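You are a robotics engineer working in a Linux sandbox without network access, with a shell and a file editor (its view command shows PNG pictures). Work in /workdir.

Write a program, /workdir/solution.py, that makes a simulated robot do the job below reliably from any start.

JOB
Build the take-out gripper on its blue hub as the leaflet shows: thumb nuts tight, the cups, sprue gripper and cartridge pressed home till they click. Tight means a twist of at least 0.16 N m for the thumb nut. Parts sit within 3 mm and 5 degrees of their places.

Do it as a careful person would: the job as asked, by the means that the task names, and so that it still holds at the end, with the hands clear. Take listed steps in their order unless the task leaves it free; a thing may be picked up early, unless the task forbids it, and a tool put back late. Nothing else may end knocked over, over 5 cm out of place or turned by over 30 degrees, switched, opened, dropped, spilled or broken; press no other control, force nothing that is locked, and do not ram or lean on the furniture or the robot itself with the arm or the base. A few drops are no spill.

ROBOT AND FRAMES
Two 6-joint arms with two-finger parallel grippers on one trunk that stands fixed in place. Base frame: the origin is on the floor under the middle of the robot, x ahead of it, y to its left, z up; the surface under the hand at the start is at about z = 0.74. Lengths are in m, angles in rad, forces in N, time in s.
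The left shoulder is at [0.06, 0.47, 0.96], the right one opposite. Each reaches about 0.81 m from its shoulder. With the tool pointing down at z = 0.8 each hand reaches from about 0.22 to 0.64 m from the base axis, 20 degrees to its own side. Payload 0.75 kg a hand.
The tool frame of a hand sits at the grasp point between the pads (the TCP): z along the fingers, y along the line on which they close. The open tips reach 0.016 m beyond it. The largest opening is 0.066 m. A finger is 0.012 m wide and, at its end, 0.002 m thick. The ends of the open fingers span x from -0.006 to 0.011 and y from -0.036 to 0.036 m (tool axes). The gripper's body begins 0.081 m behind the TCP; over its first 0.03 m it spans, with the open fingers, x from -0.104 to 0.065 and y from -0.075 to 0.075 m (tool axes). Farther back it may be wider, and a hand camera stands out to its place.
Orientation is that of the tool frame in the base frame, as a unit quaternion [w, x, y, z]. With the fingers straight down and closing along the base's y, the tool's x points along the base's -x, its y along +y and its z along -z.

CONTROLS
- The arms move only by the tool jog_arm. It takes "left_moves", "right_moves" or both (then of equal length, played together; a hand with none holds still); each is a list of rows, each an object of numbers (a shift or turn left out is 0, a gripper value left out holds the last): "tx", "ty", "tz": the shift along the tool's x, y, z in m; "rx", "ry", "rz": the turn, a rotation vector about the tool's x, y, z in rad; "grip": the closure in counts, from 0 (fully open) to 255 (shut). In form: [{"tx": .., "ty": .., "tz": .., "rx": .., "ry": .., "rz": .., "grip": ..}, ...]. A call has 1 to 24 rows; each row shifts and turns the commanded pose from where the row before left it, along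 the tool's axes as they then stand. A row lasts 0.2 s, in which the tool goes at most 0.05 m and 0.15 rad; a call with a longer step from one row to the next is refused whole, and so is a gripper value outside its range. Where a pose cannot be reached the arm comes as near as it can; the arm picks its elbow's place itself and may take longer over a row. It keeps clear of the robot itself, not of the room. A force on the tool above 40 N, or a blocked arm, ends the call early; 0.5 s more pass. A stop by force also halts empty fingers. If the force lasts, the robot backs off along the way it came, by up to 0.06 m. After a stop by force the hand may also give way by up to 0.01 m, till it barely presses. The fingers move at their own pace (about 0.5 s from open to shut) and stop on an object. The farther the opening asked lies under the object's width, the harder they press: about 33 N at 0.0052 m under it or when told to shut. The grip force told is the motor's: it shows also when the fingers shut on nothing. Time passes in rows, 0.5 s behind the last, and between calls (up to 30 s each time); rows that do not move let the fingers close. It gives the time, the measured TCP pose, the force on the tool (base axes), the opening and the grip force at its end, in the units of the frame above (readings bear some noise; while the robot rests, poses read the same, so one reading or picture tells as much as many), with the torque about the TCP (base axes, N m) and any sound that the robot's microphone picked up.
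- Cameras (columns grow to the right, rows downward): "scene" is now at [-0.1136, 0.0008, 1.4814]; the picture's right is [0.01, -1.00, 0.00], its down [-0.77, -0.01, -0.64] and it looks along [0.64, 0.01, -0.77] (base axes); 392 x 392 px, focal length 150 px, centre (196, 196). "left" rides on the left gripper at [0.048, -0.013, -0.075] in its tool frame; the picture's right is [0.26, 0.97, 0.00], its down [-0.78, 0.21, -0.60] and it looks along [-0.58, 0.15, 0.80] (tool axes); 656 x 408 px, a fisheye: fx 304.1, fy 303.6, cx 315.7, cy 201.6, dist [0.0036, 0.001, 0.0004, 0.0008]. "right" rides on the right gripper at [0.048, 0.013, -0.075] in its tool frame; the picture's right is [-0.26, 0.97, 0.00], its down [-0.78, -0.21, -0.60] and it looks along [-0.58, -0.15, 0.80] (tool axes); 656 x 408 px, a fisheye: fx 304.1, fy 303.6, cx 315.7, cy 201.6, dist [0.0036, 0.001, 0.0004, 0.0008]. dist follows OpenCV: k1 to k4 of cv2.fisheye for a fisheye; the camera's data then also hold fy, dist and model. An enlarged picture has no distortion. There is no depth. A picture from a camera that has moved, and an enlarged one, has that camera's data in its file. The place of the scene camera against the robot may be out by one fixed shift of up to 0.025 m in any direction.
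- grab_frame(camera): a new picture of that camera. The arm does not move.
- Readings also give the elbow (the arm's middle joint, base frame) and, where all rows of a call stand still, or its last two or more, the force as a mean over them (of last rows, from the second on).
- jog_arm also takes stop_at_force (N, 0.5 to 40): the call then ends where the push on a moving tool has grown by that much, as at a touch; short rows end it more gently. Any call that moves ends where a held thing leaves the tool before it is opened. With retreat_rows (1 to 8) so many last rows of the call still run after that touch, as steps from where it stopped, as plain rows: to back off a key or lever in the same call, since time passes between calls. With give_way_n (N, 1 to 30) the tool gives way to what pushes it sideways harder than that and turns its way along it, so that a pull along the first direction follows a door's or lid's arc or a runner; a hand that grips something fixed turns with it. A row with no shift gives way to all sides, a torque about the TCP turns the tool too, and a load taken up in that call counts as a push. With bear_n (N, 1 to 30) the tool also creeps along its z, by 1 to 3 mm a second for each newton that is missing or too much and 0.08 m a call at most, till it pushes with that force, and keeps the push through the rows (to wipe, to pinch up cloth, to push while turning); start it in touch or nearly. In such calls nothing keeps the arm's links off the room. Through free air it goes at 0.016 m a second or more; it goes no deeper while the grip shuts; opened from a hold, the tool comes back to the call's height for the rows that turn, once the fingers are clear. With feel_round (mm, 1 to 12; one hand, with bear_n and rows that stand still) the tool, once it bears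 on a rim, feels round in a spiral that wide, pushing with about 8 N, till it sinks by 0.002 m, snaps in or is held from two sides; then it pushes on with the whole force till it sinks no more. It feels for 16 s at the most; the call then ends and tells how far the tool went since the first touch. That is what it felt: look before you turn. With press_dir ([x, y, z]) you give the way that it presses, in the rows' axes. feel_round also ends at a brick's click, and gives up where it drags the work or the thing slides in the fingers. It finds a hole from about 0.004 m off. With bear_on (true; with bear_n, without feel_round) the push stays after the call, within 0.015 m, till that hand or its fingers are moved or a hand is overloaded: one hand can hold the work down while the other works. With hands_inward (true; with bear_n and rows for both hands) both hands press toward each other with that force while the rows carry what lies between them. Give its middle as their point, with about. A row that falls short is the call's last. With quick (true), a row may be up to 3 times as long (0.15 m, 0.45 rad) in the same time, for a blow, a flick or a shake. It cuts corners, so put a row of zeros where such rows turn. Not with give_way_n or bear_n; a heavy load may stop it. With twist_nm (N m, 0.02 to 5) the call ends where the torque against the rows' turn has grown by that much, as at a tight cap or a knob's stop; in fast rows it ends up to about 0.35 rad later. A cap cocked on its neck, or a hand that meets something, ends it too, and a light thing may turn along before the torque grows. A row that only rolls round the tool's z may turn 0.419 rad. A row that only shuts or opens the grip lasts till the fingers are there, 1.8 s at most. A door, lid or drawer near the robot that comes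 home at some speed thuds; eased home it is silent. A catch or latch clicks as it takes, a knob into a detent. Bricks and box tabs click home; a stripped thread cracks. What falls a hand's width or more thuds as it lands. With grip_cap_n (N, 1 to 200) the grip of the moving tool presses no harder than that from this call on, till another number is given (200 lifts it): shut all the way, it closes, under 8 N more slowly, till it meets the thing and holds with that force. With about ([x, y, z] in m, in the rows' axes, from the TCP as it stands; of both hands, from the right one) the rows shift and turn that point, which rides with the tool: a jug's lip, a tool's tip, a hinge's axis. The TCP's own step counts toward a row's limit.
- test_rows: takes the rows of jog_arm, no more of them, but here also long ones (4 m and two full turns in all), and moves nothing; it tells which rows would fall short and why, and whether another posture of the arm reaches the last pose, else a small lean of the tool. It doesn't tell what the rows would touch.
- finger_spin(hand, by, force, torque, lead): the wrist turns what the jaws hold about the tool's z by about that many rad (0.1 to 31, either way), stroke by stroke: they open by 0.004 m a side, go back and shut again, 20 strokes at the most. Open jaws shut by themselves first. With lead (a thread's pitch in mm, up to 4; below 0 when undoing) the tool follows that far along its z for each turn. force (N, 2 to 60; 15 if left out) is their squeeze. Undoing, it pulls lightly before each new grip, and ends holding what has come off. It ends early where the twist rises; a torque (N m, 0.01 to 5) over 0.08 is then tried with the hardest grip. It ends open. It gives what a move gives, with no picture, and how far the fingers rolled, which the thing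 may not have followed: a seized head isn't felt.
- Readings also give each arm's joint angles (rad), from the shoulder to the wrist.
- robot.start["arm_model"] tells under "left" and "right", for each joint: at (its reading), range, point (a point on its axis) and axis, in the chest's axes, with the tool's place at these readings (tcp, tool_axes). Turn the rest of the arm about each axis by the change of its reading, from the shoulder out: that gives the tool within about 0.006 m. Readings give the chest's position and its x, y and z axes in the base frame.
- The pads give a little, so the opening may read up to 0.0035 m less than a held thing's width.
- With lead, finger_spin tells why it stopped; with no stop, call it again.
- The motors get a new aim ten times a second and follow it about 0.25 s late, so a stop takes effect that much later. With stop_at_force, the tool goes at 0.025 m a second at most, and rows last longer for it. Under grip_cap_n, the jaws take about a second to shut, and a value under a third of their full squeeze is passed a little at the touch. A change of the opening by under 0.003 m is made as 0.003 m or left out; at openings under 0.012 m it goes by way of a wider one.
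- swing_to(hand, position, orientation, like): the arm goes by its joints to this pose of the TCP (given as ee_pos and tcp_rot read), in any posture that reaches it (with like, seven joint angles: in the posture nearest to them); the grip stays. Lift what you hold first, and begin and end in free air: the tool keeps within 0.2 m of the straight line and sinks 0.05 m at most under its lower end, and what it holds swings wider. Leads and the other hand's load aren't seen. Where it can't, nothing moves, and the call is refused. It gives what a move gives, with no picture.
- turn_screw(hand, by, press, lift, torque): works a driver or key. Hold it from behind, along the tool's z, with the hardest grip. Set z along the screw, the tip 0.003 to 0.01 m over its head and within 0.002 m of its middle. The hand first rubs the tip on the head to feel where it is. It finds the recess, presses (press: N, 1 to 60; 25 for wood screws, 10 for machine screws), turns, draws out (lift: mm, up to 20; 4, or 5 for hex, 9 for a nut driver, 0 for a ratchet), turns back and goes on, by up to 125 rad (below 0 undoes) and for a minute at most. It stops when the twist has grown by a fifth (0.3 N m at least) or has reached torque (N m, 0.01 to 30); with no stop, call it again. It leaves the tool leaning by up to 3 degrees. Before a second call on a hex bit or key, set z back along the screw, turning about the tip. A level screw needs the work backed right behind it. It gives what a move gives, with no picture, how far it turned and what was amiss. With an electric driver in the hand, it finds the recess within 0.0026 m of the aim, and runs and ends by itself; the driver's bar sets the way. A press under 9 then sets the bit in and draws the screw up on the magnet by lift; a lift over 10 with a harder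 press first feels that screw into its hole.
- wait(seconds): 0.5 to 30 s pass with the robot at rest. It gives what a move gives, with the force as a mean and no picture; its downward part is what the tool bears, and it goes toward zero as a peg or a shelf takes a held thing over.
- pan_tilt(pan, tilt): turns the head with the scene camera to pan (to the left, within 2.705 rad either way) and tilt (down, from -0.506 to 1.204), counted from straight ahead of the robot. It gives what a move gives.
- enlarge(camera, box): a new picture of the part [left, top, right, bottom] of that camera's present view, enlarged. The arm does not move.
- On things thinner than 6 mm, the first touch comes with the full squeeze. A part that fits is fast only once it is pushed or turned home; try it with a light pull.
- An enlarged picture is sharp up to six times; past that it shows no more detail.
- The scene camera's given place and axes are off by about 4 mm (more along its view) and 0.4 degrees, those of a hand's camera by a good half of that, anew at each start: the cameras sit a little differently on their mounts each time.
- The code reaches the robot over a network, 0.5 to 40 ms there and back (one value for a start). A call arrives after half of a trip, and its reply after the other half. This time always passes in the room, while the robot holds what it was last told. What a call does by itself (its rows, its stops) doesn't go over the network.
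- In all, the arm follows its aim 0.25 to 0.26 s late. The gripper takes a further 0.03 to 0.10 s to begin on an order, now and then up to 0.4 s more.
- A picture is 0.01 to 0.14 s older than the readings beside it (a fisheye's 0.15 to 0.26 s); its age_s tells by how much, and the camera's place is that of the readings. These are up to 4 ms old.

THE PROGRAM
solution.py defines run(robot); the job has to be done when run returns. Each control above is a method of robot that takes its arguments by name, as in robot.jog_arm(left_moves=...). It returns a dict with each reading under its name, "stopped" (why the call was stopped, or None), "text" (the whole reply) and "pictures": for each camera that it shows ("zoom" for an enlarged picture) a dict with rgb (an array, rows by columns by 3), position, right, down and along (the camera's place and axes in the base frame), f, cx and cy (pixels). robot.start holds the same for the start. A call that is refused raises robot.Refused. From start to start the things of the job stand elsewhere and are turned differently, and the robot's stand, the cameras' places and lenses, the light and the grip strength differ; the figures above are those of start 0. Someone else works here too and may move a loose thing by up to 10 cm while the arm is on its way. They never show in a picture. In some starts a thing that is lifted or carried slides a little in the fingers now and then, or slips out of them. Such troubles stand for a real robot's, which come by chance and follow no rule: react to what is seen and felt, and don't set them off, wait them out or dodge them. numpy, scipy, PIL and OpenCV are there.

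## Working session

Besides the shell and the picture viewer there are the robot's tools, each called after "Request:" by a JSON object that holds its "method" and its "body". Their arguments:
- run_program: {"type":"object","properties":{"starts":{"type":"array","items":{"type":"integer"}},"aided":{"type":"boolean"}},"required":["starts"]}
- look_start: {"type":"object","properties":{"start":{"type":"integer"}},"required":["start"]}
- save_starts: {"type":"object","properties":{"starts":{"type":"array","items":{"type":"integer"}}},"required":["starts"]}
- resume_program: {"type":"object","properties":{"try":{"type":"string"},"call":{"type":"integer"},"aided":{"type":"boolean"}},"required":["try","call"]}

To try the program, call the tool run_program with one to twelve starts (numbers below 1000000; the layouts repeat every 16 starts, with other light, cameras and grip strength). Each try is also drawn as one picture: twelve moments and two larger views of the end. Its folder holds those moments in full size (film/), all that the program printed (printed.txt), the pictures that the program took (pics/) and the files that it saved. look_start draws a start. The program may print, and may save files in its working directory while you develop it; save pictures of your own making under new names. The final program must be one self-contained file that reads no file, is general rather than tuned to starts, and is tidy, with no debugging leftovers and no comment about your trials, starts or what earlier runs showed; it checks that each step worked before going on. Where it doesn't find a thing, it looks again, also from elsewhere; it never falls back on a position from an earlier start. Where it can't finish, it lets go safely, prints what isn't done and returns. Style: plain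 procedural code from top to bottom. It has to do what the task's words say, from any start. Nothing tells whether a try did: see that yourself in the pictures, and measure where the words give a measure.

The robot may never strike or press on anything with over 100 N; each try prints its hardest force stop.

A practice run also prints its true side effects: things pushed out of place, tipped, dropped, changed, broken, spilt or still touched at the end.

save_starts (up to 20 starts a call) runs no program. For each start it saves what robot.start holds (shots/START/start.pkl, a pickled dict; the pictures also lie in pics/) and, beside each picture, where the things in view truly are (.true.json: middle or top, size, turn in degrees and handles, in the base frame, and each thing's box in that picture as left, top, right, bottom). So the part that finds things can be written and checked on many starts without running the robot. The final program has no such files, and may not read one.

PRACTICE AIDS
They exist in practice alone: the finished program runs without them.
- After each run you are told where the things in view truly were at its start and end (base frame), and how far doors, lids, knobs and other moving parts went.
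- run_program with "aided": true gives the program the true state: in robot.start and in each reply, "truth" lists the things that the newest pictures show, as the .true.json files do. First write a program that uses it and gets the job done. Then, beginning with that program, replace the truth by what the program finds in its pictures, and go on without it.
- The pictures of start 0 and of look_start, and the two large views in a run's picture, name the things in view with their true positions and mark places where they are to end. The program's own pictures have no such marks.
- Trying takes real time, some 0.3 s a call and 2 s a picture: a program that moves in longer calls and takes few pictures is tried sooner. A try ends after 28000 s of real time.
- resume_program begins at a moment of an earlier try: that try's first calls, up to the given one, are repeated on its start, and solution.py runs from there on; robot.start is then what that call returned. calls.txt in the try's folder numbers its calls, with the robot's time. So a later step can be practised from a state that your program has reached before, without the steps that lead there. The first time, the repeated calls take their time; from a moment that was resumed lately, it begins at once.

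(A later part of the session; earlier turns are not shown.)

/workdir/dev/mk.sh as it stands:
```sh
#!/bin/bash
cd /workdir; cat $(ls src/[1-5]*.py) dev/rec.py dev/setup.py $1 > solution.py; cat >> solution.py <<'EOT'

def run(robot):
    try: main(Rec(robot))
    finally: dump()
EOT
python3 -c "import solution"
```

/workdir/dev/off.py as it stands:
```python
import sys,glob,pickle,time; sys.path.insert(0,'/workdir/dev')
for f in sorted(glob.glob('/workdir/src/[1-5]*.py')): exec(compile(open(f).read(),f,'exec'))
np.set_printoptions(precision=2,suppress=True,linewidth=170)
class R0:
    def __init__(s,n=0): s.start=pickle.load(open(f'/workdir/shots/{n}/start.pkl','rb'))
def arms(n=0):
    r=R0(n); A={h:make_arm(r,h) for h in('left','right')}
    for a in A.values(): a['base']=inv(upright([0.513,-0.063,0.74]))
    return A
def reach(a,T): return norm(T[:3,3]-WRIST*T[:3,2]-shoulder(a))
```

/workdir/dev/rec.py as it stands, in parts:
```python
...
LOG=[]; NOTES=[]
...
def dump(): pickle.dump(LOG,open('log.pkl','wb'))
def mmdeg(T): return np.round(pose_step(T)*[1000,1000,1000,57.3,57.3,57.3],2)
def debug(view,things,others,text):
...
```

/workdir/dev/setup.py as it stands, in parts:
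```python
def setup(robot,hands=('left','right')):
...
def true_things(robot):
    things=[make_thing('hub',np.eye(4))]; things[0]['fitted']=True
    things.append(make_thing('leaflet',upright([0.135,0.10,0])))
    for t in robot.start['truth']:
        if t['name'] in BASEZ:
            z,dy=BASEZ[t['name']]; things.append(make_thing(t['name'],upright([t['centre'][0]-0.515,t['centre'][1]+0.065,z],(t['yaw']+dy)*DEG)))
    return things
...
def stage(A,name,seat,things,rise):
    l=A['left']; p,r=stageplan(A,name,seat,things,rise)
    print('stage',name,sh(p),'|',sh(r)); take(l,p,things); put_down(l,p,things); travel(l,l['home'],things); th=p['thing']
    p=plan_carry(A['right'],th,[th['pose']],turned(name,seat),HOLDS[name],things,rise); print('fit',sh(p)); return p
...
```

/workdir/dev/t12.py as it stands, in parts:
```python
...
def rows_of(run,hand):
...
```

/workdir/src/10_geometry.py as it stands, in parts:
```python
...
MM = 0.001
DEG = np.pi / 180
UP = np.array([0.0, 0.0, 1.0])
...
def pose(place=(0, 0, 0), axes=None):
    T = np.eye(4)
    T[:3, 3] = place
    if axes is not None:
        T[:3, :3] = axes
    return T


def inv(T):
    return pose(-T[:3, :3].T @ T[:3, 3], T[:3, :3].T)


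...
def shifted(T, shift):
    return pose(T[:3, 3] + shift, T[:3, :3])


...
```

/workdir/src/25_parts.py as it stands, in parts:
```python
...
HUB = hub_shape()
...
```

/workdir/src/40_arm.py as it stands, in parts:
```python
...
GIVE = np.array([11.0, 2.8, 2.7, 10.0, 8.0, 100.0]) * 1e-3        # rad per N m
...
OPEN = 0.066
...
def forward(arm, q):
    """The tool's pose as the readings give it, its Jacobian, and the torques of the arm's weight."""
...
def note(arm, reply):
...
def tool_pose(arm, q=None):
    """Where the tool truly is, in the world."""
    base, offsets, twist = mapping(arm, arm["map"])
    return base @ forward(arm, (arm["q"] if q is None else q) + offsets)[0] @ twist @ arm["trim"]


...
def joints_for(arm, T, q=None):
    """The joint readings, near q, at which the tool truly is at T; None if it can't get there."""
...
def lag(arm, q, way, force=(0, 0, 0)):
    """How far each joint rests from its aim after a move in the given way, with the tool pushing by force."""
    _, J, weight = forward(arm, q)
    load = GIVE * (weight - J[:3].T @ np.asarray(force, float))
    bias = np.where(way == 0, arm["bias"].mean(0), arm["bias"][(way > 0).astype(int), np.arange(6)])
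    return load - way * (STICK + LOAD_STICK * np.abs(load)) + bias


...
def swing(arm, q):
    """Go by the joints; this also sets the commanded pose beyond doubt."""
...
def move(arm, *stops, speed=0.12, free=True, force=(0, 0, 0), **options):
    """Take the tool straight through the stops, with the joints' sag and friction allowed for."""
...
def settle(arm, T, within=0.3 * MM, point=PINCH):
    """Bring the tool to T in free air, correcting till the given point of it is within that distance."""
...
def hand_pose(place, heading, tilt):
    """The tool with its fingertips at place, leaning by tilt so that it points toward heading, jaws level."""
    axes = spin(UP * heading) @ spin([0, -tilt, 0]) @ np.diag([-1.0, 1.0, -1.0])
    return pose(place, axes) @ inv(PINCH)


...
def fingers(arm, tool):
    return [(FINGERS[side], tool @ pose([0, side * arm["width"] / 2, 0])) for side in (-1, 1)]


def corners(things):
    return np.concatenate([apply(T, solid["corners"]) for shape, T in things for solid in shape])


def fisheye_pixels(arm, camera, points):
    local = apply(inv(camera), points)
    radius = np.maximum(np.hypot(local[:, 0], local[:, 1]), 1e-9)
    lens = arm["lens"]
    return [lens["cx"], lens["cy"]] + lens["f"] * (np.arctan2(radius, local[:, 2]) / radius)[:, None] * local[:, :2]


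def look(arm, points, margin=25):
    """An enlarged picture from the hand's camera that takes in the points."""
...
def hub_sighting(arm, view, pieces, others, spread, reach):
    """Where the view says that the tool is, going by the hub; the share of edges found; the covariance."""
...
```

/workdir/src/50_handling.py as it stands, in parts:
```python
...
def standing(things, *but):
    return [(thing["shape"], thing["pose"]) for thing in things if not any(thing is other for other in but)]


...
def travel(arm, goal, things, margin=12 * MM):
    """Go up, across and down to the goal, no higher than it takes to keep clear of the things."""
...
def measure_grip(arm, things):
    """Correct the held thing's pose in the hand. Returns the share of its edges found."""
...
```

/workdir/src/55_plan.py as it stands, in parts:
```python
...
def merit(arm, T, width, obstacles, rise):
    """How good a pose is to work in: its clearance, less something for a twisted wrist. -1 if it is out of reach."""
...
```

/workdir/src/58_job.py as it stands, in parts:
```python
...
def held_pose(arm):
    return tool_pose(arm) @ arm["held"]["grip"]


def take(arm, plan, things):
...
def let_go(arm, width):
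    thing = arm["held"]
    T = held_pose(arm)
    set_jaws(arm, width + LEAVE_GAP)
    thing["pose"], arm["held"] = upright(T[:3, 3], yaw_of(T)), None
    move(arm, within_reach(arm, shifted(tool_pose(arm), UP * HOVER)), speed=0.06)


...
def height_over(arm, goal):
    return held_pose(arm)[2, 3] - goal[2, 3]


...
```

```bash
cd /workdir; cat > dev/t13.py <<'EOF'
exec(open('/workdir/dev/t12.py').read().split("if __name__")[0])
np.set_printoptions(precision=1,suppress=True,linewidth=200)
D=rows_of(sys.argv[1],'right'); a=arms(0)['right']; last=None
for i,q,qc,w,tau,J,m in D:
    if int(sys.argv[2])<=i<=int(sys.argv[3]) and last is not None:
        print(i,'dqc',(qc-last[1])*1000,'dq',(q-last[0])*1000,'q-qc',(q-qc)*1000,'tau',tau*10,'dx',(J@(q-last[0]))[:3]*1000)
    last=q,qc
print(w*GIVE*1000,q)
EOF
python3 dev/t13.py runs/017_start0 1 14;  python3 dev/t13.py runs/017_start0 38 74
```

```text
1 dqc [ 0.  0. -0.  0.  0.  0.] dq [ 0.2  3.2 -4.6 -0.5 -1.  -1.3] q-qc [-2.8  8.6 17.1 -1.1  2.4  6.4] tau [-1.3  5.1 16.3  0.6 10.4  0.7] dx [ 0.9  1.  -0.2]
2 dqc [ 0.  -0.2  0.3 -0.  -0.1  0. ] dq [-0.1 -0.1 -0.3  0.3 -1.1 -0.4] q-qc [-2.9  8.7 16.4 -0.8  1.5  6. ] tau [-0.1  3.4 14.2  0.5  9.3  0.3] dx [0.2 0.2 0.2]
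3 dqc [-0.   0.2 -0.3  0.   0.1 -0. ] dq [ 0.3  0.3 -0.1 -0.3 -2.1 -0.8] q-qc [-2.6  8.9 16.6 -1.1 -0.8  5.2] tau [-1.2 -0.6  3.4  0.5  3.2  0.6] dx [ 0.3  0.4 -0.1]
4 dqc [ 0.  -0.2  0.3 -0.  -0.1  0. ] dq [ 0.   0.3 -0.6  0.   0.7 -0. ] q-qc [-2.6  9.3 15.7 -1.1  0.1  5.1] tau [-0.9  1.3  6.1  0.4  3.9  0.4] dx [0. 0. 0.]
5 dqc [-0.   0.2 -0.3  0.   0.1 -0. ] dq [ 0.2  0.4 -0.9  0.1  1.9 -0.9] q-qc [-2.4  9.5 15.1 -0.9  1.8  4.3] tau [-0.7  3.  11.9 -0.3  7.8  0.1] dx [-0.2 -0.   0. ]
6 dqc [ 0.  -0.2  0.3 -0.  -0.1  0. ] dq [ 0.1 -0.  -0.1 -0.4 -0.7  0.1] q-qc [-2.3  9.7 14.7 -1.3  1.3  4.4] tau [-0.   3.1 10.1  0.5  6.4  0.7] dx [0.1 0.1 0. ]
7 dqc [-0.   0.2 -0.3  0.   0.1 -0. ] dq [ 0.1  0.6 -0.9  0.  -0.8  0. ] q-qc [-2.2 10.2 14.1 -1.3  0.4  4.4] tau [-1.   0.5  4.1 -0.   3.1  0.5] dx [ 0.2  0.3 -0. ]
8 dqc [ 0.  -0.2  0.3 -0.  -0.1  0. ] dq [ 0.1  0.1 -0.1  0.  -0.1  0. ] q-qc [-2.1 10.4 13.7 -1.2  0.4  4.5] tau [-0.4 -1.9  2.9  0.2  3.1  0.3] dx [-0.   0.1  0. ]
9 dqc [-0.   0.2 -0.3  0.   0.1 -0. ] dq [-0.   0.1  0.   0.  -0.1  0. ] q-qc [-2.1 10.4 14.  -1.2  0.2  4.5] tau [ 0.6 -0.3  3.4  0.9  2.9  0.4] dx [-0.  -0.  -0.1]
10 dqc [ 0.  -0.2  0.3 -0.  -0.1  0. ] dq [ 0.1  0.1 -0.1  0.  -0.1  0. ] q-qc [-2.  10.6 13.6 -1.2  0.3  4.5] tau [-1.  -0.1  3.6  0.   3.   0.5] dx [-0.   0.1  0. ]
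11 dqc [-0.   0.2 -0.3  0.   0.1 -0. ] dq [ 0.   0.1 -0.3  0.4  1.8 -0.1] q-qc [-2.  10.6 13.5 -0.8  2.   4.5] tau [ 0.1  3.7 12.2  0.6  7.8  0.3] dx [-0.2 -0.1  0. ]
12 dqc [ 0.  -0.7  1.2 -0.  -0.5  0. ] dq [ 0.1  0.7 -1.4 -0.4  0.2  0.1] q-qc [-1.9 12.  10.9 -1.1  2.7  4.5] tau [ 0.6  2.4 10.   0.9  6.6  0.4] dx [0.3 0.2 0.1]
13 dqc [-0.   0.7 -1.2  0.   0.5 -0. ] dq [ 0.3  0.4 -0.4  0.1 -0.3  0.1] q-qc [-1.5 11.7 11.7 -1.   1.8  4.7] tau [-1.3  1.7  8.8  0.2  5.7  0.5] dx [-0.   0.2 -0.1]
14 dqc [ 0.  -0.7  1.2 -0.  -0.5  0. ] dq [ 0.3 -0.1 -0.2 -0.2  0.  -0.8] q-qc [-1.3 12.3 10.3 -1.3  2.4  3.9] tau [-1.8  2.3  8.6 -0.3  5.5  0.2] dx [-0.   0.1  0.1]
[ 0.  20.9  9.4  0.1  0.5  0. ] [ 0.8  0.5  1.4 -0.   1.2  0.1]
38 dqc [ 0.1 -2.3  4.2 -0.  -1.9  0.1] dq [-0.   0.1  0.   0.  -0.1  0. ] q-qc [ 0.1 17.6  4.3 -2.9  3.9  2.5] tau [-0.3 -2.3 -1.2 -0.4  0.  -0.2] dx [-0.  -0.  -0.1]
39 dqc [-0.1  2.3 -4.2  0.   1.9 -0.1] dq [0. 0. 0. 0. 0. 0.] q-qc [ 0.2 15.3  8.5 -2.9  2.   2.7] tau [-1.8  1.   6.9 -0.1  4.8  0.1] dx [0. 0. 0.]
40 dqc [ 0.1 -2.3  4.2 -0.  -1.9  0.1] dq [ 0.3  0.3 -0.3 -0.3 -0.9  0.2] q-qc [ 0.4 17.9  4.  -3.1  2.9  2.7] tau [-0.1 -2.4 -1.5 -0.1 -0.  -0.2] dx [ 0.1  0.3 -0. ]
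41 dqc [-0.1  2.3 -4.2  0.   1.9 -0.1] dq [-0.1  0.1 -0.1 -0.  -0.1 -0. ] q-qc [ 0.4 15.7  8.  -3.2  1.   2.8] tau [-1.2  0.3  4.1 -0.5  3.   0.4] dx [ 0.1 -0.   0. ]
42 dqc [ 0.3 -5.   9.  -0.  -4.   0.3] dq [-0.   0.1  0.4 -0.  -1.2  0. ] q-qc [ 0.1 20.8 -0.6 -3.2  3.8  2.5] tau [-0.4 -4.3 -6.5  0.1 -3.   0.3] dx [ 0.1  0.1 -0.1]
43 dqc [-0.3  5.  -9.   0.   4.  -0.3] dq [-0.   0.1  0.   0.  -0.1  0. ] q-qc [ 0.4 16.   8.4 -3.2 -0.3  2.8] tau [-0.2 -1.   1.4  0.2  1.5  0.5] dx [-0.  -0.  -0.1]
44 dqc [ 0.3 -5.   9.  -0.  -4.   0.3] dq [ 0.  -0.5  1.2 -0.  -0.6  0. ] q-qc [ 0.1 20.5  0.6 -3.2  3.1  2.5] tau [ 1.6 -2.9 -5.1  0.8 -2.4  0.4] dx [-0.1 -0.1 -0.1]
45 dqc [-0.3  5.  -9.   0.   4.  -0.3] dq [ 0.1  0.1  0.2  0.  -0.   0. ] q-qc [ 0.5 15.6  9.7 -3.2 -0.9  2.9] tau [ 0.3 -3.  -5.   0.5 -2.4  0.2] dx [-0.1  0.  -0.1]
46 dqc [ 0.3 -5.   9.  -0.  -4.   0.3] dq [-0.1  0.1  0.2 -0.  -0.  -0. ] q-qc [ 0.1 20.6  1.  -3.2  3.   2.5] tau [ 0.5 -2.9 -4.7  0.7 -2.4  0.2] dx [ 0.  -0.1 -0.1]
47 dqc [-0.3  5.  -9.   0.   4.  -0.3] dq [-0.4 -0.2  0.2  0.3  2.1 -0.2] q-qc [-0.  15.5 10.1 -3.   1.1  2.6] tau [-1.4  1.1  4.6 -0.2  3.   0.3] dx [-0.2 -0.4 -0. ]
48 dqc [ 0.3 -5.   9.  -0.  -4.   0.3] dq [ 0.1  0.   0.2  0.  -1.2  0. ] q-qc [-0.2 20.4  1.3 -2.9  3.9  2.3] tau [-0.3 -3.4 -7.7  0.2 -4.4  0.5] dx [ 0.1  0.2 -0.1]
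49 dqc [-0.3  5.  -9.   0.   4.  -0.3] dq [ 0.  -0.   0.3  0.   0.   0. ] q-qc [ 0.1 15.5 10.6 -2.9 -0.1  2.6] tau [-0.9  1.   5.1 -0.2  3.3  0.4] dx [-0.1 -0.1 -0.1]
50 dqc [ 0.3 -5.   9.  -0.  -4.   0.3] dq [0. 0. 0. 0. 0. 0.] q-qc [-0.2 20.4  1.6 -2.9  3.9  2.3] tau [-0.6 -0.5 -1.2 -0.4 -0.6 -0.2] dx [0. 0. 0.]
51 dqc [-0.3  5.  -9.   0.   4.  -0.3] dq [0. 0. 0. 0. 0. 0.] q-qc [ 0.1 15.5 10.6 -2.9 -0.1  2.6] tau [-0.9  0.5  3.  -0.3  2.1  0.5] dx [0. 0. 0.]
52 dqc [  0.9 -16.4  29.6  -0.2 -13.2   1.1] dq [  0.2   0.4  19.7   0.  -10.5  -0.7] q-qc [-0.6 32.3  0.7 -2.7  2.6  0.8] tau [  1.   -0.5 -11.3   0.5  -8.5   0.1] dx [-2.7 -2.6 -6. ]
53 dqc [ -0.9  16.4 -29.6   0.2  13.2  -1.1] dq [ -0.    0.1 -10.7   0.4   8.7  -0.1] q-qc [ 0.3 16.  19.6 -2.4 -1.9  1.8] tau [-1.4  5.1 13.  -0.4  7.6  0.2] dx [0.9 1.  3. ]
54 dqc [  0.9 -16.4  29.6  -0.2 -13.2   1.1] dq [ 0.1 -0.7  9.6  0.  -8.5  0.1] q-qc [-0.5 31.8 -0.4 -2.2  2.8  0.8] tau [ -1.3  -1.  -12.3  -0.9  -8.6  -0.4] dx [-0.8 -0.7 -2.4]
55 dqc [ -0.9  16.4 -29.6   0.2  13.2  -1.1] dq [  0.3   0.2 -11.6  -0.3   9.5   0.1] q-qc [ 0.7 15.6 17.6 -2.7 -0.9  2. ] tau [ 0.8  6.5 14.3  0.5  8.2 -0.1] dx [0.9 1.1 3.2]
56 dqc [  0.9 -16.4  29.6  -0.2 -13.2   1.1] dq [ 0.  -0.5 11.1  0.4 -9.4  0. ] q-qc [-0.2 31.6 -0.9 -2.1  2.9  1. ] tau [ -0.8  -3.  -13.9  -0.5  -9.3  -0. ] dx [-1.  -0.9 -3. ]
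57 dqc [ -0.9  16.4 -29.6   0.2  13.2  -1.1] dq [ -0.4  -0.2 -12.   -0.5  10.2  -0.2] q-qc [ 0.3 14.9 16.7 -2.8 -0.1  1.8] tau [ 0.6  5.4 13.6  0.6  7.8 -0.1] dx [1.3 0.8 3.6]
58 dqc [  0.9 -16.4  29.6  -0.2 -13.2   1.1] dq [ 0.1  0.6 11.8  0.7 -9.3  0.9] q-qc [-0.5 31.9 -1.1 -1.9  3.9  1.7] tau [ -1.   -1.8 -13.5  -0.3  -9.5   0.2] dx [-1.3 -1.1 -3.7]
59 dqc [ -0.9  16.4 -29.6   0.2  13.2  -1.1] dq [  0.2  -0.3 -10.4  -0.3   9.4  -0.9] q-qc [ 0.5 15.2 18.1 -2.4  0.1  1.9] tau [-0.7  4.9 12.8  0.   7.6  0.1] dx [0.8 0.8 3.1]
60 dqc [  0.9 -16.4  29.6  -0.2 -13.2   1.1] dq [ 0.3 -0.   8.3 -0.3 -9.1  0.3] q-qc [-0.1 31.6 -3.2 -2.5  4.1  1.1] tau [  0.2  -1.4 -12.4  -0.2  -8.9  -0. ] dx [-0.5 -0.4 -2.3]
61 dqc [ -0.9  16.4 -29.6   0.2  13.2  -1.1] dq [ -0.2  -0.6 -13.6  -0.1  12.7  -0.2] q-qc [ 0.6 14.6 12.8 -2.7  3.7  1.9] tau [-1.1  5.2 12.8 -0.4  7.5  0.4] dx [1.1 0.9 4.2]
62 dqc [  0.9 -16.6  29.9  -0.2 -13.3   1.1] dq [  0.3  -0.4  12.4   0.1 -11.1   0.2] q-qc [ 0.  30.8 -4.6 -2.4  5.9  1.1] tau [ -0.   -2.7 -13.7   0.4  -9.2  -0.1] dx [-1.1 -0.9 -3.4]
63 dqc [ -0.9  16.6 -29.9   0.2  13.3  -1.1] dq [-0.1 -0.  -8.4 -0.   8.6 -0.1] q-qc [ 0.8 14.2 16.9 -2.6  1.1  2. ] tau [-0.9  6.6 14.1 -0.   7.9  0.2] dx [0.6 0.5 2.4]
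64 dqc [  0.9 -16.6  29.9  -0.2 -13.3   1.1] dq [  0.6   0.2  14.   -0.6 -10.7   0.5] q-qc [ 0.6 31.   0.9 -3.1  3.8  1.5] tau [  1.7  -1.6 -14.6   0.2 -10.2  -0.4] dx [-1.5 -1.3 -4.1]
65 dqc [ -0.9  16.6 -29.9   0.2  13.3  -1.1] dq [ -0.8  -0.8 -14.1   0.9  11.    0.3] q-qc [ 0.6 13.6 16.7 -2.4  1.5  2.8] tau [ 0.   6.1 13.7 -0.   7.7 -0.1] dx [1.5 1.2 4.5]
66 dqc [  0.9 -16.6  29.9  -0.2 -13.3   1.1] dq [  0.5  -0.2  13.5   0.2 -10.1  -0.7] q-qc [ 0.2 30.   0.3 -2.   4.8  1.1] tau [ -0.5  -1.2 -13.7   0.   -9.5   0.3] dx [-1.6 -1.2 -3.8]
67 dqc [ -0.9  16.6 -29.9   0.2  13.3  -1.1] dq [ -0.4  -0.4 -11.5  -0.1  10.8  -0.2] q-qc [ 0.7 13.  18.7 -2.3  2.3  1.9] tau [-0.4  5.2 12.4 -0.2  7.1  0.1] dx [1.  0.7 3.5]
68 dqc [  0.9 -16.6  29.9  -0.2 -13.3   1.1] dq [ 0.3  0.3 10.4 -0.3 -8.9  0.3] q-qc [ 0.2 29.9 -0.8 -2.4  6.6  1.1] tau [  0.   -2.  -13.1  -0.1  -9.    0.1] dx [-1.  -0.8 -3.1]
69 dqc [ -0.9  16.6 -29.9   0.2  13.3  -1.1] dq [-0.6  0.1 -8.6  0.6  6.7  0.5] q-qc [ 0.4 13.3 20.5 -2.1  0.1  2.7] tau [-0.1  5.  12.3  0.5  7.2  0.3] dx [0.9 0.7 2.4]
70 dqc [  0.9 -16.6  29.9  -0.2 -13.3   1.1] dq [  0.3  -1.   10.2   0.1 -10.3   0.2] q-qc [-0.1 28.9  0.8 -1.8  3.1  1.8] tau [ -0.8  -3.2 -14.4  -0.4  -9.8  -0.5] dx [-0.7 -0.5 -2.4]
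71 dqc [ -0.9  16.6 -29.9   0.2  13.3  -1.1] dq [ -0.1   0.  -12.9  -1.1  10.2  -0.9] q-qc [ 0.7 12.3 17.8 -3.1 -0.   2. ] tau [-1.3  6.5 15.2 -0.5  8.9  0.3] dx [1.4 1.  3.7]
72 dqc [  0.9 -16.6  29.9  -0.2 -13.3   1.1] dq [-0.1 -0.2 13.6  0.8 -8.8 -0.1] q-qc [-0.3 28.7  1.5 -2.1  4.4  0.9] tau [  1.1  -1.1 -12.9   0.4  -9.1   0.2] dx [-1.6 -1.5 -3.9]
73 dqc [ -0.9  16.6 -29.9   0.2  13.3  -1.1] dq [ -0.1   0.1 -12.8  -0.5   8.5   0.9] q-qc [ 0.5 12.2 18.5 -2.8 -0.4  2.9] tau [-0.5  5.1 11.1  0.1  6.4  0.5] dx [1.5 1.3 3.7]
74 dqc [  0.9 -16.6  29.9  -0.2 -13.3   1.1] dq [  0.5  -0.5  14.7   0.2 -10.7  -0.6] q-qc [ 0.1 28.3  3.3 -2.4  2.2  1.1] tau [ -1.3  -0.9 -12.4  -0.9  -8.5  -0.2] dx [-1.7 -1.3 -4. ]
[ 0.  20.9  9.4  0.1  0.5  0. ] [ 0.8  0.5  1.4 -0.   1.2  0.1]
```

```bash
cd /workdir; cat > dev/e9.py <<'EOF'
def extra(r): return [l for l in r['text'].splitlines() if not l.startswith(('left','right','chest','head','clock'))]
def feel(a,force,wide):
    R=tool_pose(a)[:3,:3]; t0=LOG[-1][2].get('clock')
    r=a['robot'].jog_arm(**{a['hand']+'_moves':[{'tz':0.0}]*2},bear_n=force,feel_round=wide,press_dir=(R.T@-UP).tolist())
    note(a,r); print('   feel',r['clock']-t0,extra(r))
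def main(robot):
    A=setup(robot); a=A['right']; things=true_things(robot)
    for x in (0.042,-0.042):
        p=stage(A,'cup rail',pose([x,0,0.066]),things,0.04); th=p['thing']; goal=p['goal']
        take(a,p,things)
        travel(a,shifted(goal@inv(th['grip']),UP*0.042),things)
        for off in ((0,0),(2,0),(0,2),(-2,0),(0,-2),(3,3),(1,-1)):
            measure_grip(a,things)
            T=shifted(goal@inv(th['grip']),[off[0]*MM,off[1]*MM,0.034]); move(a,T,speed=0.04); settle(a,T,0.8*MM)
            print(off,'before',mmdeg(inv(goal)@held_pose(a)),a['force'])
            feel(a,10,4)
            print('   after',mmdeg(inv(goal)@held_pose(a)),a['force'],a['width'])
            if off==(1,-1): break
            a['aim']=forward(a,a['q']-lag(a,a['q'],np.zeros(6)))[0]
            T=tool_pose(a); up=0.042-height_over(a,goal)
            move(a,shifted(T,UP*up),speed=0.03,free=False); print('   up',mmdeg(inv(goal)@held_pose(a)),a['force'])
            swing(a,joints_for(a,shifted(goal@inv(th['grip']),UP*0.042),a['q']))
        let_go(a,p['width']); th['fitted']=True; th['pose']=p['goal'].copy()
        swing(a,a['q'])
        travel(a,a['home'],things)
EOF
dev/mk.sh dev/e9.py
```

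```text
(no output)
```

Request:
{"method": "run_program", "body": {"starts": [0], "aided": true}}

```text
start 0: the program ran to its end; ended at 496 s after 237 calls; force stops 0; side effects: none; picture: runs/018_start0/film.png
truly, at the start (base frame, m): cup rail middle [0.547, 0.144, 0.771], turned -85.0 degrees; cup rail middle [0.592, 0.13, 0.771], turned -87.0 degrees; thumb nut middle [0.424, 0.143, 0.747], turned -73.0 degrees; suction cup middle [0.513, -0.211, 0.763], turned -86.0 degrees; suction cup middle [0.518, -0.275, 0.763], turned -86.0 degrees; thumb nut middle [0.487, 0.082, 0.747], turned -64.0 degrees; suction cup middle [0.577, -0.207, 0.763], turned -86.0 degrees; suction cup middle [0.581, -0.271, 0.763], turned -86.0 degrees; sprue gripper middle [0.375, -0.142, 0.78], turned -89.0 degrees; vacuum cartridge middle [0.376, -0.21, 0.771], turned -89.0 degrees; parts block middle [0.376, -0.176, 0.749], turned -89.0 degrees; peg board middle [0.547, -0.241, 0.748], turned -86.0 degrees
truly, at the end (base frame, m): cup rail middle [0.557, -0.064, 0.837], turned -90.0 degrees; cup rail middle [0.473, -0.064, 0.837], turned -90.0 degrees; thumb nut middle [0.424, 0.143, 0.747], turned -73.0 degrees; thumb nut middle [0.487, 0.082, 0.747], turned -64.0 degrees; sprue gripper middle [0.375, -0.142, 0.78], turned -89.0 degrees; vacuum cartridge middle [0.376, -0.21, 0.771], turned -89.0 degrees; parts block middle [0.376, -0.176, 0.749], turned -89.0 degrees; scrap tray middle [0.525, 0.44, 0.755], turned -90.0 degrees; peg board middle [0.547, -0.241, 0.748], turned -86.0 degrees; filter middle [0.485, 0.565, 0.771], turned -90.0 degrees; filter block middle [0.485, 0.565, 0.749], turned -90.0 degrees
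 sides; the commanded pose is now the measured one
   feel 8.599999999999966 ['the right tool went since the first touch: [-0.003, -0.0047, -0.0323]', 'stopped in row 2 (right hand): it sank and bears again, or is held from two sides; the commanded pose is now the measured one']
   after [-0.05 -0.1  -0.88 -0.   -0.2  -0.05] [-0.39  0.05  5.78] 0.0196
   up [-1.71 -1.13 35.9   0.06  0.11  0.01] [-0.9 -0.2 -3. ]
  [204] grip cup rail 0.65 [-0.02 -0.06 -0.12  0.02  0.4  -0.11] sd [0.07 0.03 0.07 0.06 0.07 0.04]
(-2, 0) before [-2.45 -0.21 33.95 -0.06  0.13  0.04] [ 7.7  6.7 -1.2]
   feel 20.5 ['the right tool went since the first touch: [-0.0006, 0.0005, -0.0039]']
   after [ 0.15  0.86 -1.53 -0.42 -1.66 -1.22] [-1.06 -1.87  6.8 ] 0.0196
   up [-1.25  0.12 28.44 -1.18 -0.92 -1.18] [ 6.1  0.  -5.6]
  [212] grip cup rail 0.60 [-0.03  0.13 -0.56 -0.76 -0.27 -0.66] sd [0.06 0.04 0.07 0.06 0.06 0.04]
(0, -2) before [-0.26 -1.9  34.23 -0.    0.04 -0.08] [ 2.3  3.5 -2.5]
   [219] jog_arm stopped: stopped in row 2 (right hand): it sank and bears again, or is held from two sides; the commanded pose is now the measured one
   feel 10.399999999999977 ['the right tool went since the first touch: [-0.0045, -0.0022, -0.0318]', 'stopped in row 2 (right hand): it sank and bears again, or is held from two sides; the commanded pose is now the measured one']
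   after [-0.76 -0.68 -0.53  0.48 -0.37  0.56] [0.9  1.7  4.99] 0.0196
   up [-2.31 -1.2  37.09  0.42 -0.21  0.63] [-0.5 -0.1 -2.7]
  [222] grip cup rail 0.69 [-0.02 -0.18 -0.06  0.37  1.08  0.5 ] sd [0.07 0.04 0.08 0.06 0.07 0.05]
(3, 3) before [ 3.78  3.08 34.02 -0.25 -0.11 -0.3 ] [-5.6 -5.8 -2.5]
   feel 17.5 ['the right tool went since the first touch: [-0.0013, -0.002, 0.0001]']
   after [ 5.76  4.06 31.28  0.81 -1.38 -1.56] [0.35 0.34 7.76] 0.0196
   up [ 1.92  4.74 35.8   0.46 -0.68 -0.58] [-3.8 -3.8 -1.6]
  [227] grip cup rail 0.67 [ 0.02  0.07 -0.01 -0.09  0.07  0.06] sd [0.07 0.04 0.07 0.06 0.07 0.04]
(1, -1) before [ 0.84 -0.87 34.12 -0.04 -0.06 -0.08] [ 3.9  4.6 -2.3]
   [232] jog_arm stopped: stopped in row 2 (right hand): it sank and bears again, or is held from two sides; the commanded pose is now the measured one
   feel 9.099999999999966 ['the right tool went since the first touch: [-0.0021, 0.0, -0.031]', 'stopped in row 2 (right hand): it sank and bears again, or is held from two sides; the commanded pose is now the measured one']
   after [-0.97 -0.52 -0.19  0.09  0.54  0.24] [-3.55 -2.26  5.27] 0.0196
```

```bash
cd /workdir; grep -v "locate\|^left\|^right" runs/018_start0/printed.txt | grep -v "stopped: stopped" | cut -c1-220 | sed -n 1,75p
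```

```text
[ -2.76   4.79  -0.19   4.97  -0.62   1.55  12.71 -14.13 -11.36   0.26   1.39   0.18]
[  5.86  -3.64   0.65  -4.11  -1.85   0.94  30.16  22.24 -20.97  -2.96   3.46  -0.32]
stage cup rail m7.9 c7.9 y44 t0 h-45>-40 start [0.03 0.21] goal [-0.15  0.07  0.  ] | m2.4 c3.1 y0 t27 h100>90 start [-0.15  0.07] goal [0.04 0.   0.07]
closed 0.0132 33.1 [-0.31 -0.38  0.31] [-1.73  0.36  2.31]
lifted 0.0132 [ 0.6 -0.5 -2.7]
  [31] grip cup rail 0.88 [-1.32  0.18 -0.31 -0.    0.84 -0.62] sd [0.19 0.08 0.32 0.09 0.2  0.08]
down [ 0.61 -0.1  -1.96  0.12  0.02 -0.05] [0.3 0.2 5.8]
fit m2.4 c3.1 y0 t27 h100>90 start [-0.15  0.07] goal [0.04 0.   0.07]
closed 0.0196 33.6 [-0.32  0.87  1.12] [ 3.31  4.39 -0.5 ]
lifted 0.0196 [ 3.5  4.7 -4. ]
  [52] grip cup rail 0.63 [-0.01 -0.03 -0.26 -0.03  0.33  0.03] sd [0.03 0.04 0.04 0.05 0.04 0.05]
  [54] grip cup rail 0.66 [ 0.03  0.05 -0.03 -0.02  0.04 -0.1 ] sd [0.03 0.03 0.05 0.04 0.05 0.04]
(0, 0) before [-0.11 -0.19 33.25 -0.03  0.07 -0.01] [ 0.6  1.  -3.1]
   feel 18.200000000000003 ['the right tool went since the first touch: [-0.0004, 0.0001, 0.0001]']
   after [ 5.25  3.92 32.09  1.73 -2.   -2.17] [0.74 0.06 7.28] 0.0196
   up [-0.78  8.82 39.31  1.09 -2.05 -0.44] [-6.9 -5.6 -2. ]
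  [64] grip cup rail 0.64 [-0.02 -0.02  0.01 -0.03  0.01  0.04] sd [0.03 0.04 0.05 0.04 0.05 0.06]
(2, 0) before [ 2.3   0.93 34.9   0.15 -0.01  0.13] [ 8.4  6.1 -2. ]
   feel 18.299999999999983 ['the right tool went since the first touch: [0.0001, 0.0003, 0.0002]']
   after [ 6.75  4.62 32.25  1.97 -2.16 -1.49] [ 0.75 -0.02  7.14] 0.0196
   up [ 2.11  8.52 36.01  1.42 -1.97 -0.27] [-2.2 -2.1 -1.7]
  [76] grip cup rail 0.57 [-0.01  0.07 -0.07 -0.17  0.07  0.04] sd [0.03 0.04 0.05 0.05 0.04 0.05]
(0, 2) before [ 0.16  1.44 34.05  0.05 -0.17  0.06] [ 5.3  3.2 -2.2]
   feel 9.400000000000006 ['the right tool went since the first touch: [-0.0009, -0.0006, -0.0316]', 'stopped in row 2 (right hand): it sank and bears again, or is held from two sides; the commanded pose is now the measu
   after [ 0.04  1.96 -0.22  1.14 -0.34  0.12] [-2.26 -2.46  5.08] 0.0198
   up [-1.44  0.71 35.9   0.83 -0.29 -0.  ] [ 0.3  0.7 -4.2]
  [83] grip cup rail 0.52 [ 0.08 -0.14 -0.1  -0.3   1.25  0.22] sd [0.03 0.04 0.05 0.05 0.04 0.05]
(-2, 0) before [-3.03 -1.68 31.93 -0.43  0.22 -0.  ] [-8.1 -4.5 -1.1]
   feel 19.400000000000006 ['the right tool went since the first touch: [-0.0006, 0.0004, -0.004]']
   after [-0.3   1.68 -1.17 -0.09 -0.26  0.83] [-1.01 -1.79  7.01] 0.0198
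   up [-1.42  0.2  17.13 -1.05  0.29  1.66] [12.4  7.9 -7.7]
  [95] grip cup rail 0.54 [-0.23  0.1  -0.95  0.77  0.01  0.34] sd [0.03 0.04 0.06 0.06 0.05 0.05]
(0, -2) before [ 0.09 -2.27 32.1  -0.04 -0.15 -0.14] [8.9 3.8 1.3]
   feel 19.69999999999999 ['the right tool went since the first touch: [-0.0001, 0.0007, -0.0044]']
   after [-0.21  2.22 -1.46  0.51  0.43 -2.07] [-0.65 -1.46  7.07] 0.0198
   up [-1.27  1.91 15.52 -0.58  0.79 -2.79] [ 0.8 -2.4 -4.7]
  [107] grip cup rail 0.71 [-0.09  0.08 -1.14 -0.73  0.02 -1.73] sd [0.03 0.03 0.05 0.05 0.05 0.05]
(3, 3) before [ 2.28  2.7  32.35 -0.16  0.07 -0.02] [-6.5 -3.5 -2. ]
   feel 17.900000000000006 ['the right tool went since the first touch: [0.0011, 0.0002, -0.0004]']
   after [ 7.68  5.77 31.46  1.06 -0.78 -0.52] [-0.02 -0.37  7.63] 0.0196
   up [ 7.32  5.62 31.71  0.6  -0.83 -0.7 ] [8.6 5.1 1. ]
  [119] grip cup rail 0.52 [-1.46  0.15 -2.17 -0.16 -0.45  0.6 ] sd [0.05 0.04 0.08 0.06 0.08 0.06]
(1, -1) before [ 0.16 -0.66 34.1   0.13  0.14  0.09] [-7.6 -4.6  0.3]
   feel 8.899999999999977 ['the right tool went since the first touch: [-0.0001, 0.0005, -0.0012]', 'stopped in row 2 (right hand): it sank and bears again, or is held from two sides; the commanded pose is now the measur
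   after [-0.35  1.88  1.93 -0.09  0.37  0.66] [-4.97 -3.45  5.94] 0.0196
stage cup rail m7.5 c7.9 y44 t6 h-37>-60 start [0.08 0.2 ] goal [-0.21  0.07  0.  ] | m6.4 c5.7 y0 t0 h70>90 start [-0.21  0.07] goal [-0.04  0.    0.07]
closed 0.0132 32.7 [ 0.43 -0.16 -0.56] [-2.34  1.07  0.52]
lifted 0.0132 [-1.2  1.5 -3.8]
  [147] grip cup rail 0.91 [-2.26  0.34  0.55  0.32  1.91  0.16] sd [0.26 0.13 0.43 0.15 0.32 0.07]
down [ 0.55  1.38 -2.06  0.2  -0.06 -0.12] [-0.2  0.9  7.6]
fit m6.4 c5.7 y0 t0 h70>90 start [-0.21  0.07] goal [-0.04  0.    0.07]
closed 0.0196 33.3 [-0.09 -1.11 -1.27] [-2.48 -5.08  1.21]
lifted 0.0196 [ 0.3  0.2 -2.9]
  [166] grip cup rail 0.67 [ 0.08  0.1  -0.26 -0.05  0.42  0.07] sd [0.06 0.04 0.07 0.07 0.07 0.04]
  [168] grip cup rail 0.65 [-0.02 -0.25  0.05  0.34 -0.01 -0.07] sd [0.06 0.03 0.08 0.06 0.08 0.04]
(0, 0) before [-0.69  0.35 35.72  0.23  0.08 -0.1 ] [1.5 1.3 0.2]
   feel 19.599999999999966 ['the right tool went since the first touch: [-0.0012, -0.0012, -0.001]']
   after [-0.63  0.06 -1.59  1.33 -1.95  0.24] [ 0.03 -0.31  7.01] 0.0196
   up [-1.31  0.04 27.47  0.46 -0.7   0.31] [ 7.1  3.6 -8.1]
  [180] grip cup rail 0.65 [ 0.18  0.05 -0.85 -0.28  1.68  0.51] sd [0.06 0.03 0.07 0.06 0.07 0.04]
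(2, 0) before [ 2.21  0.61 33.06  0.15 -0.14  0.  ] [-2.2 -1.7 -1. ]
   feel 8.800000000000011 ['the right tool went since the first touch: [-0.0048, -0.0021, -0.0322]', 'stopped in row 2 (right hand): it sank and bears again, or is held from two sides; the commanded pose is now the measu
   after [-0.    0.41 -1.09  0.05 -0.05 -0.15] [0.01 0.54 5.85] 0.0196
   up [-0.98 -0.39 37.64 -0.04  0.04  0.  ] [ 0.2 -0.8 -3.2]
  [192] grip cup rail 0.64 [ 0.01 -0.   -0.11 -0.04  0.39 -0.14] sd [0.07 0.03 0.07 0.06 0.07 0.04]
(0, 2) before [-0.2   1.92 34.83  0.1   0.05 -0.04] [-6.5 -5.8 -1.6]
   feel 8.599999999999966 ['the right tool went since the first touch: [-0.003, -0.0047, -0.0323]', 'stopped in row 2 (right hand): it sank and bears again, or is held from two sides; the commanded pose is now the measur
   after [-0.05 -0.1  -0.88 -0.   -0.2  -0.05] [-0.39  0.05  5.78] 0.0196
   up [-1.71 -1.13 35.9   0.06  0.11  0.01] [-0.9 -0.2 -3. ]
  [204] grip cup rail 0.65 [-0.02 -0.06 -0.12  0.02  0.4  -0.11] sd [0.07 0.03 0.07 0.06 0.07 0.04]
(-2, 0) before [-2.45 -0.21 33.95 -0.06  0.13  0.04] [ 7.7  6.7 -1.2]
   feel 20.5 ['the right tool went since the first touch: [-0.0006, 0.0005, -0.0039]']
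   after [ 0.15  0.86 -1.53 -0.42 -1.66 -1.22] [-1.06 -1.87  6.8 ] 0.0196
   up [-1.25  0.12 28.44 -1.18 -0.92 -1.18] [ 6.1  0.  -5.6]
  [212] grip cup rail 0.60 [-0.03  0.13 -0.56 -0.76 -0.27 -0.66] sd [0.06 0.04 0.07 0.06 0.06 0.04]
```

```bash
cd /workdir
cat > dev/e10.py <<'EOF'
def main(robot):
    A=setup(robot); things=true_things(robot); rng=np.random.default_rng(1); out=[]
    for h in ('right','left'):
        a=A[h]; n=0
        while n<(30 if h=='right' else 14):
            if h=='right':
                near=n<20
                place=[rng.uniform(-0.06,0.09),rng.uniform(-0.05,0.05),rng.uniform(0.115,0.16)] if near else [rng.uniform(-0.22,-0.05),rng.uniform(-0.15,0.08),rng.uniform(0.09,0.15)]
                T=hand_pose(place,rng.uniform(0,100)*DEG,rng.uniform(0,38)*DEG)
            else:
                T=hand_pose([rng.uniform(-0.2,0.03),rng.uniform(0.03,0.16),rng.uniform(0.09,0.15)],rng.uniform(-100,0)*DEG,rng.uniform(0,38)*DEG)
            if merit(a,T,OPEN,standing(things),0)<3*MM: continue
            px=fisheye_pixels(a,T@a['mount'],corners([(HUB,np.eye(4))])); ins=np.mean((np.abs(px[:,0]-328)<220)&(px[:,1]>0)&(px[:,1]<408))
            if ins<0.7: continue
            n+=1; travel(a,T,things); robot.wait(seconds=0.5); note(a,LOG[-1][2])
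            v=look(a,corners([(HUB,np.eye(4))]),10)
            seen,q,C=hub_sighting(a,v,[(HUB,np.eye(4))],[],[0.003]*3+[0.01]*3,0.005)
            debug(v,[(HUB,tool_pose(a)@inv(seen))],fingers(a,tool_pose(a)),'%.2f %s'%(q,mmdeg(inv(tool_pose(a))@seen)))
            out.append((h,a['q'].copy(),seen,C,q,a['way'].copy(),a['mount'].copy()))
        travel(a,a['home'],things)
    pickle.dump((out,{k:v for k,v in robot.start.items()}),open('cal.pkl','wb'))
EOF
dev/mk.sh dev/e10.py
```

```text
(no output)
```

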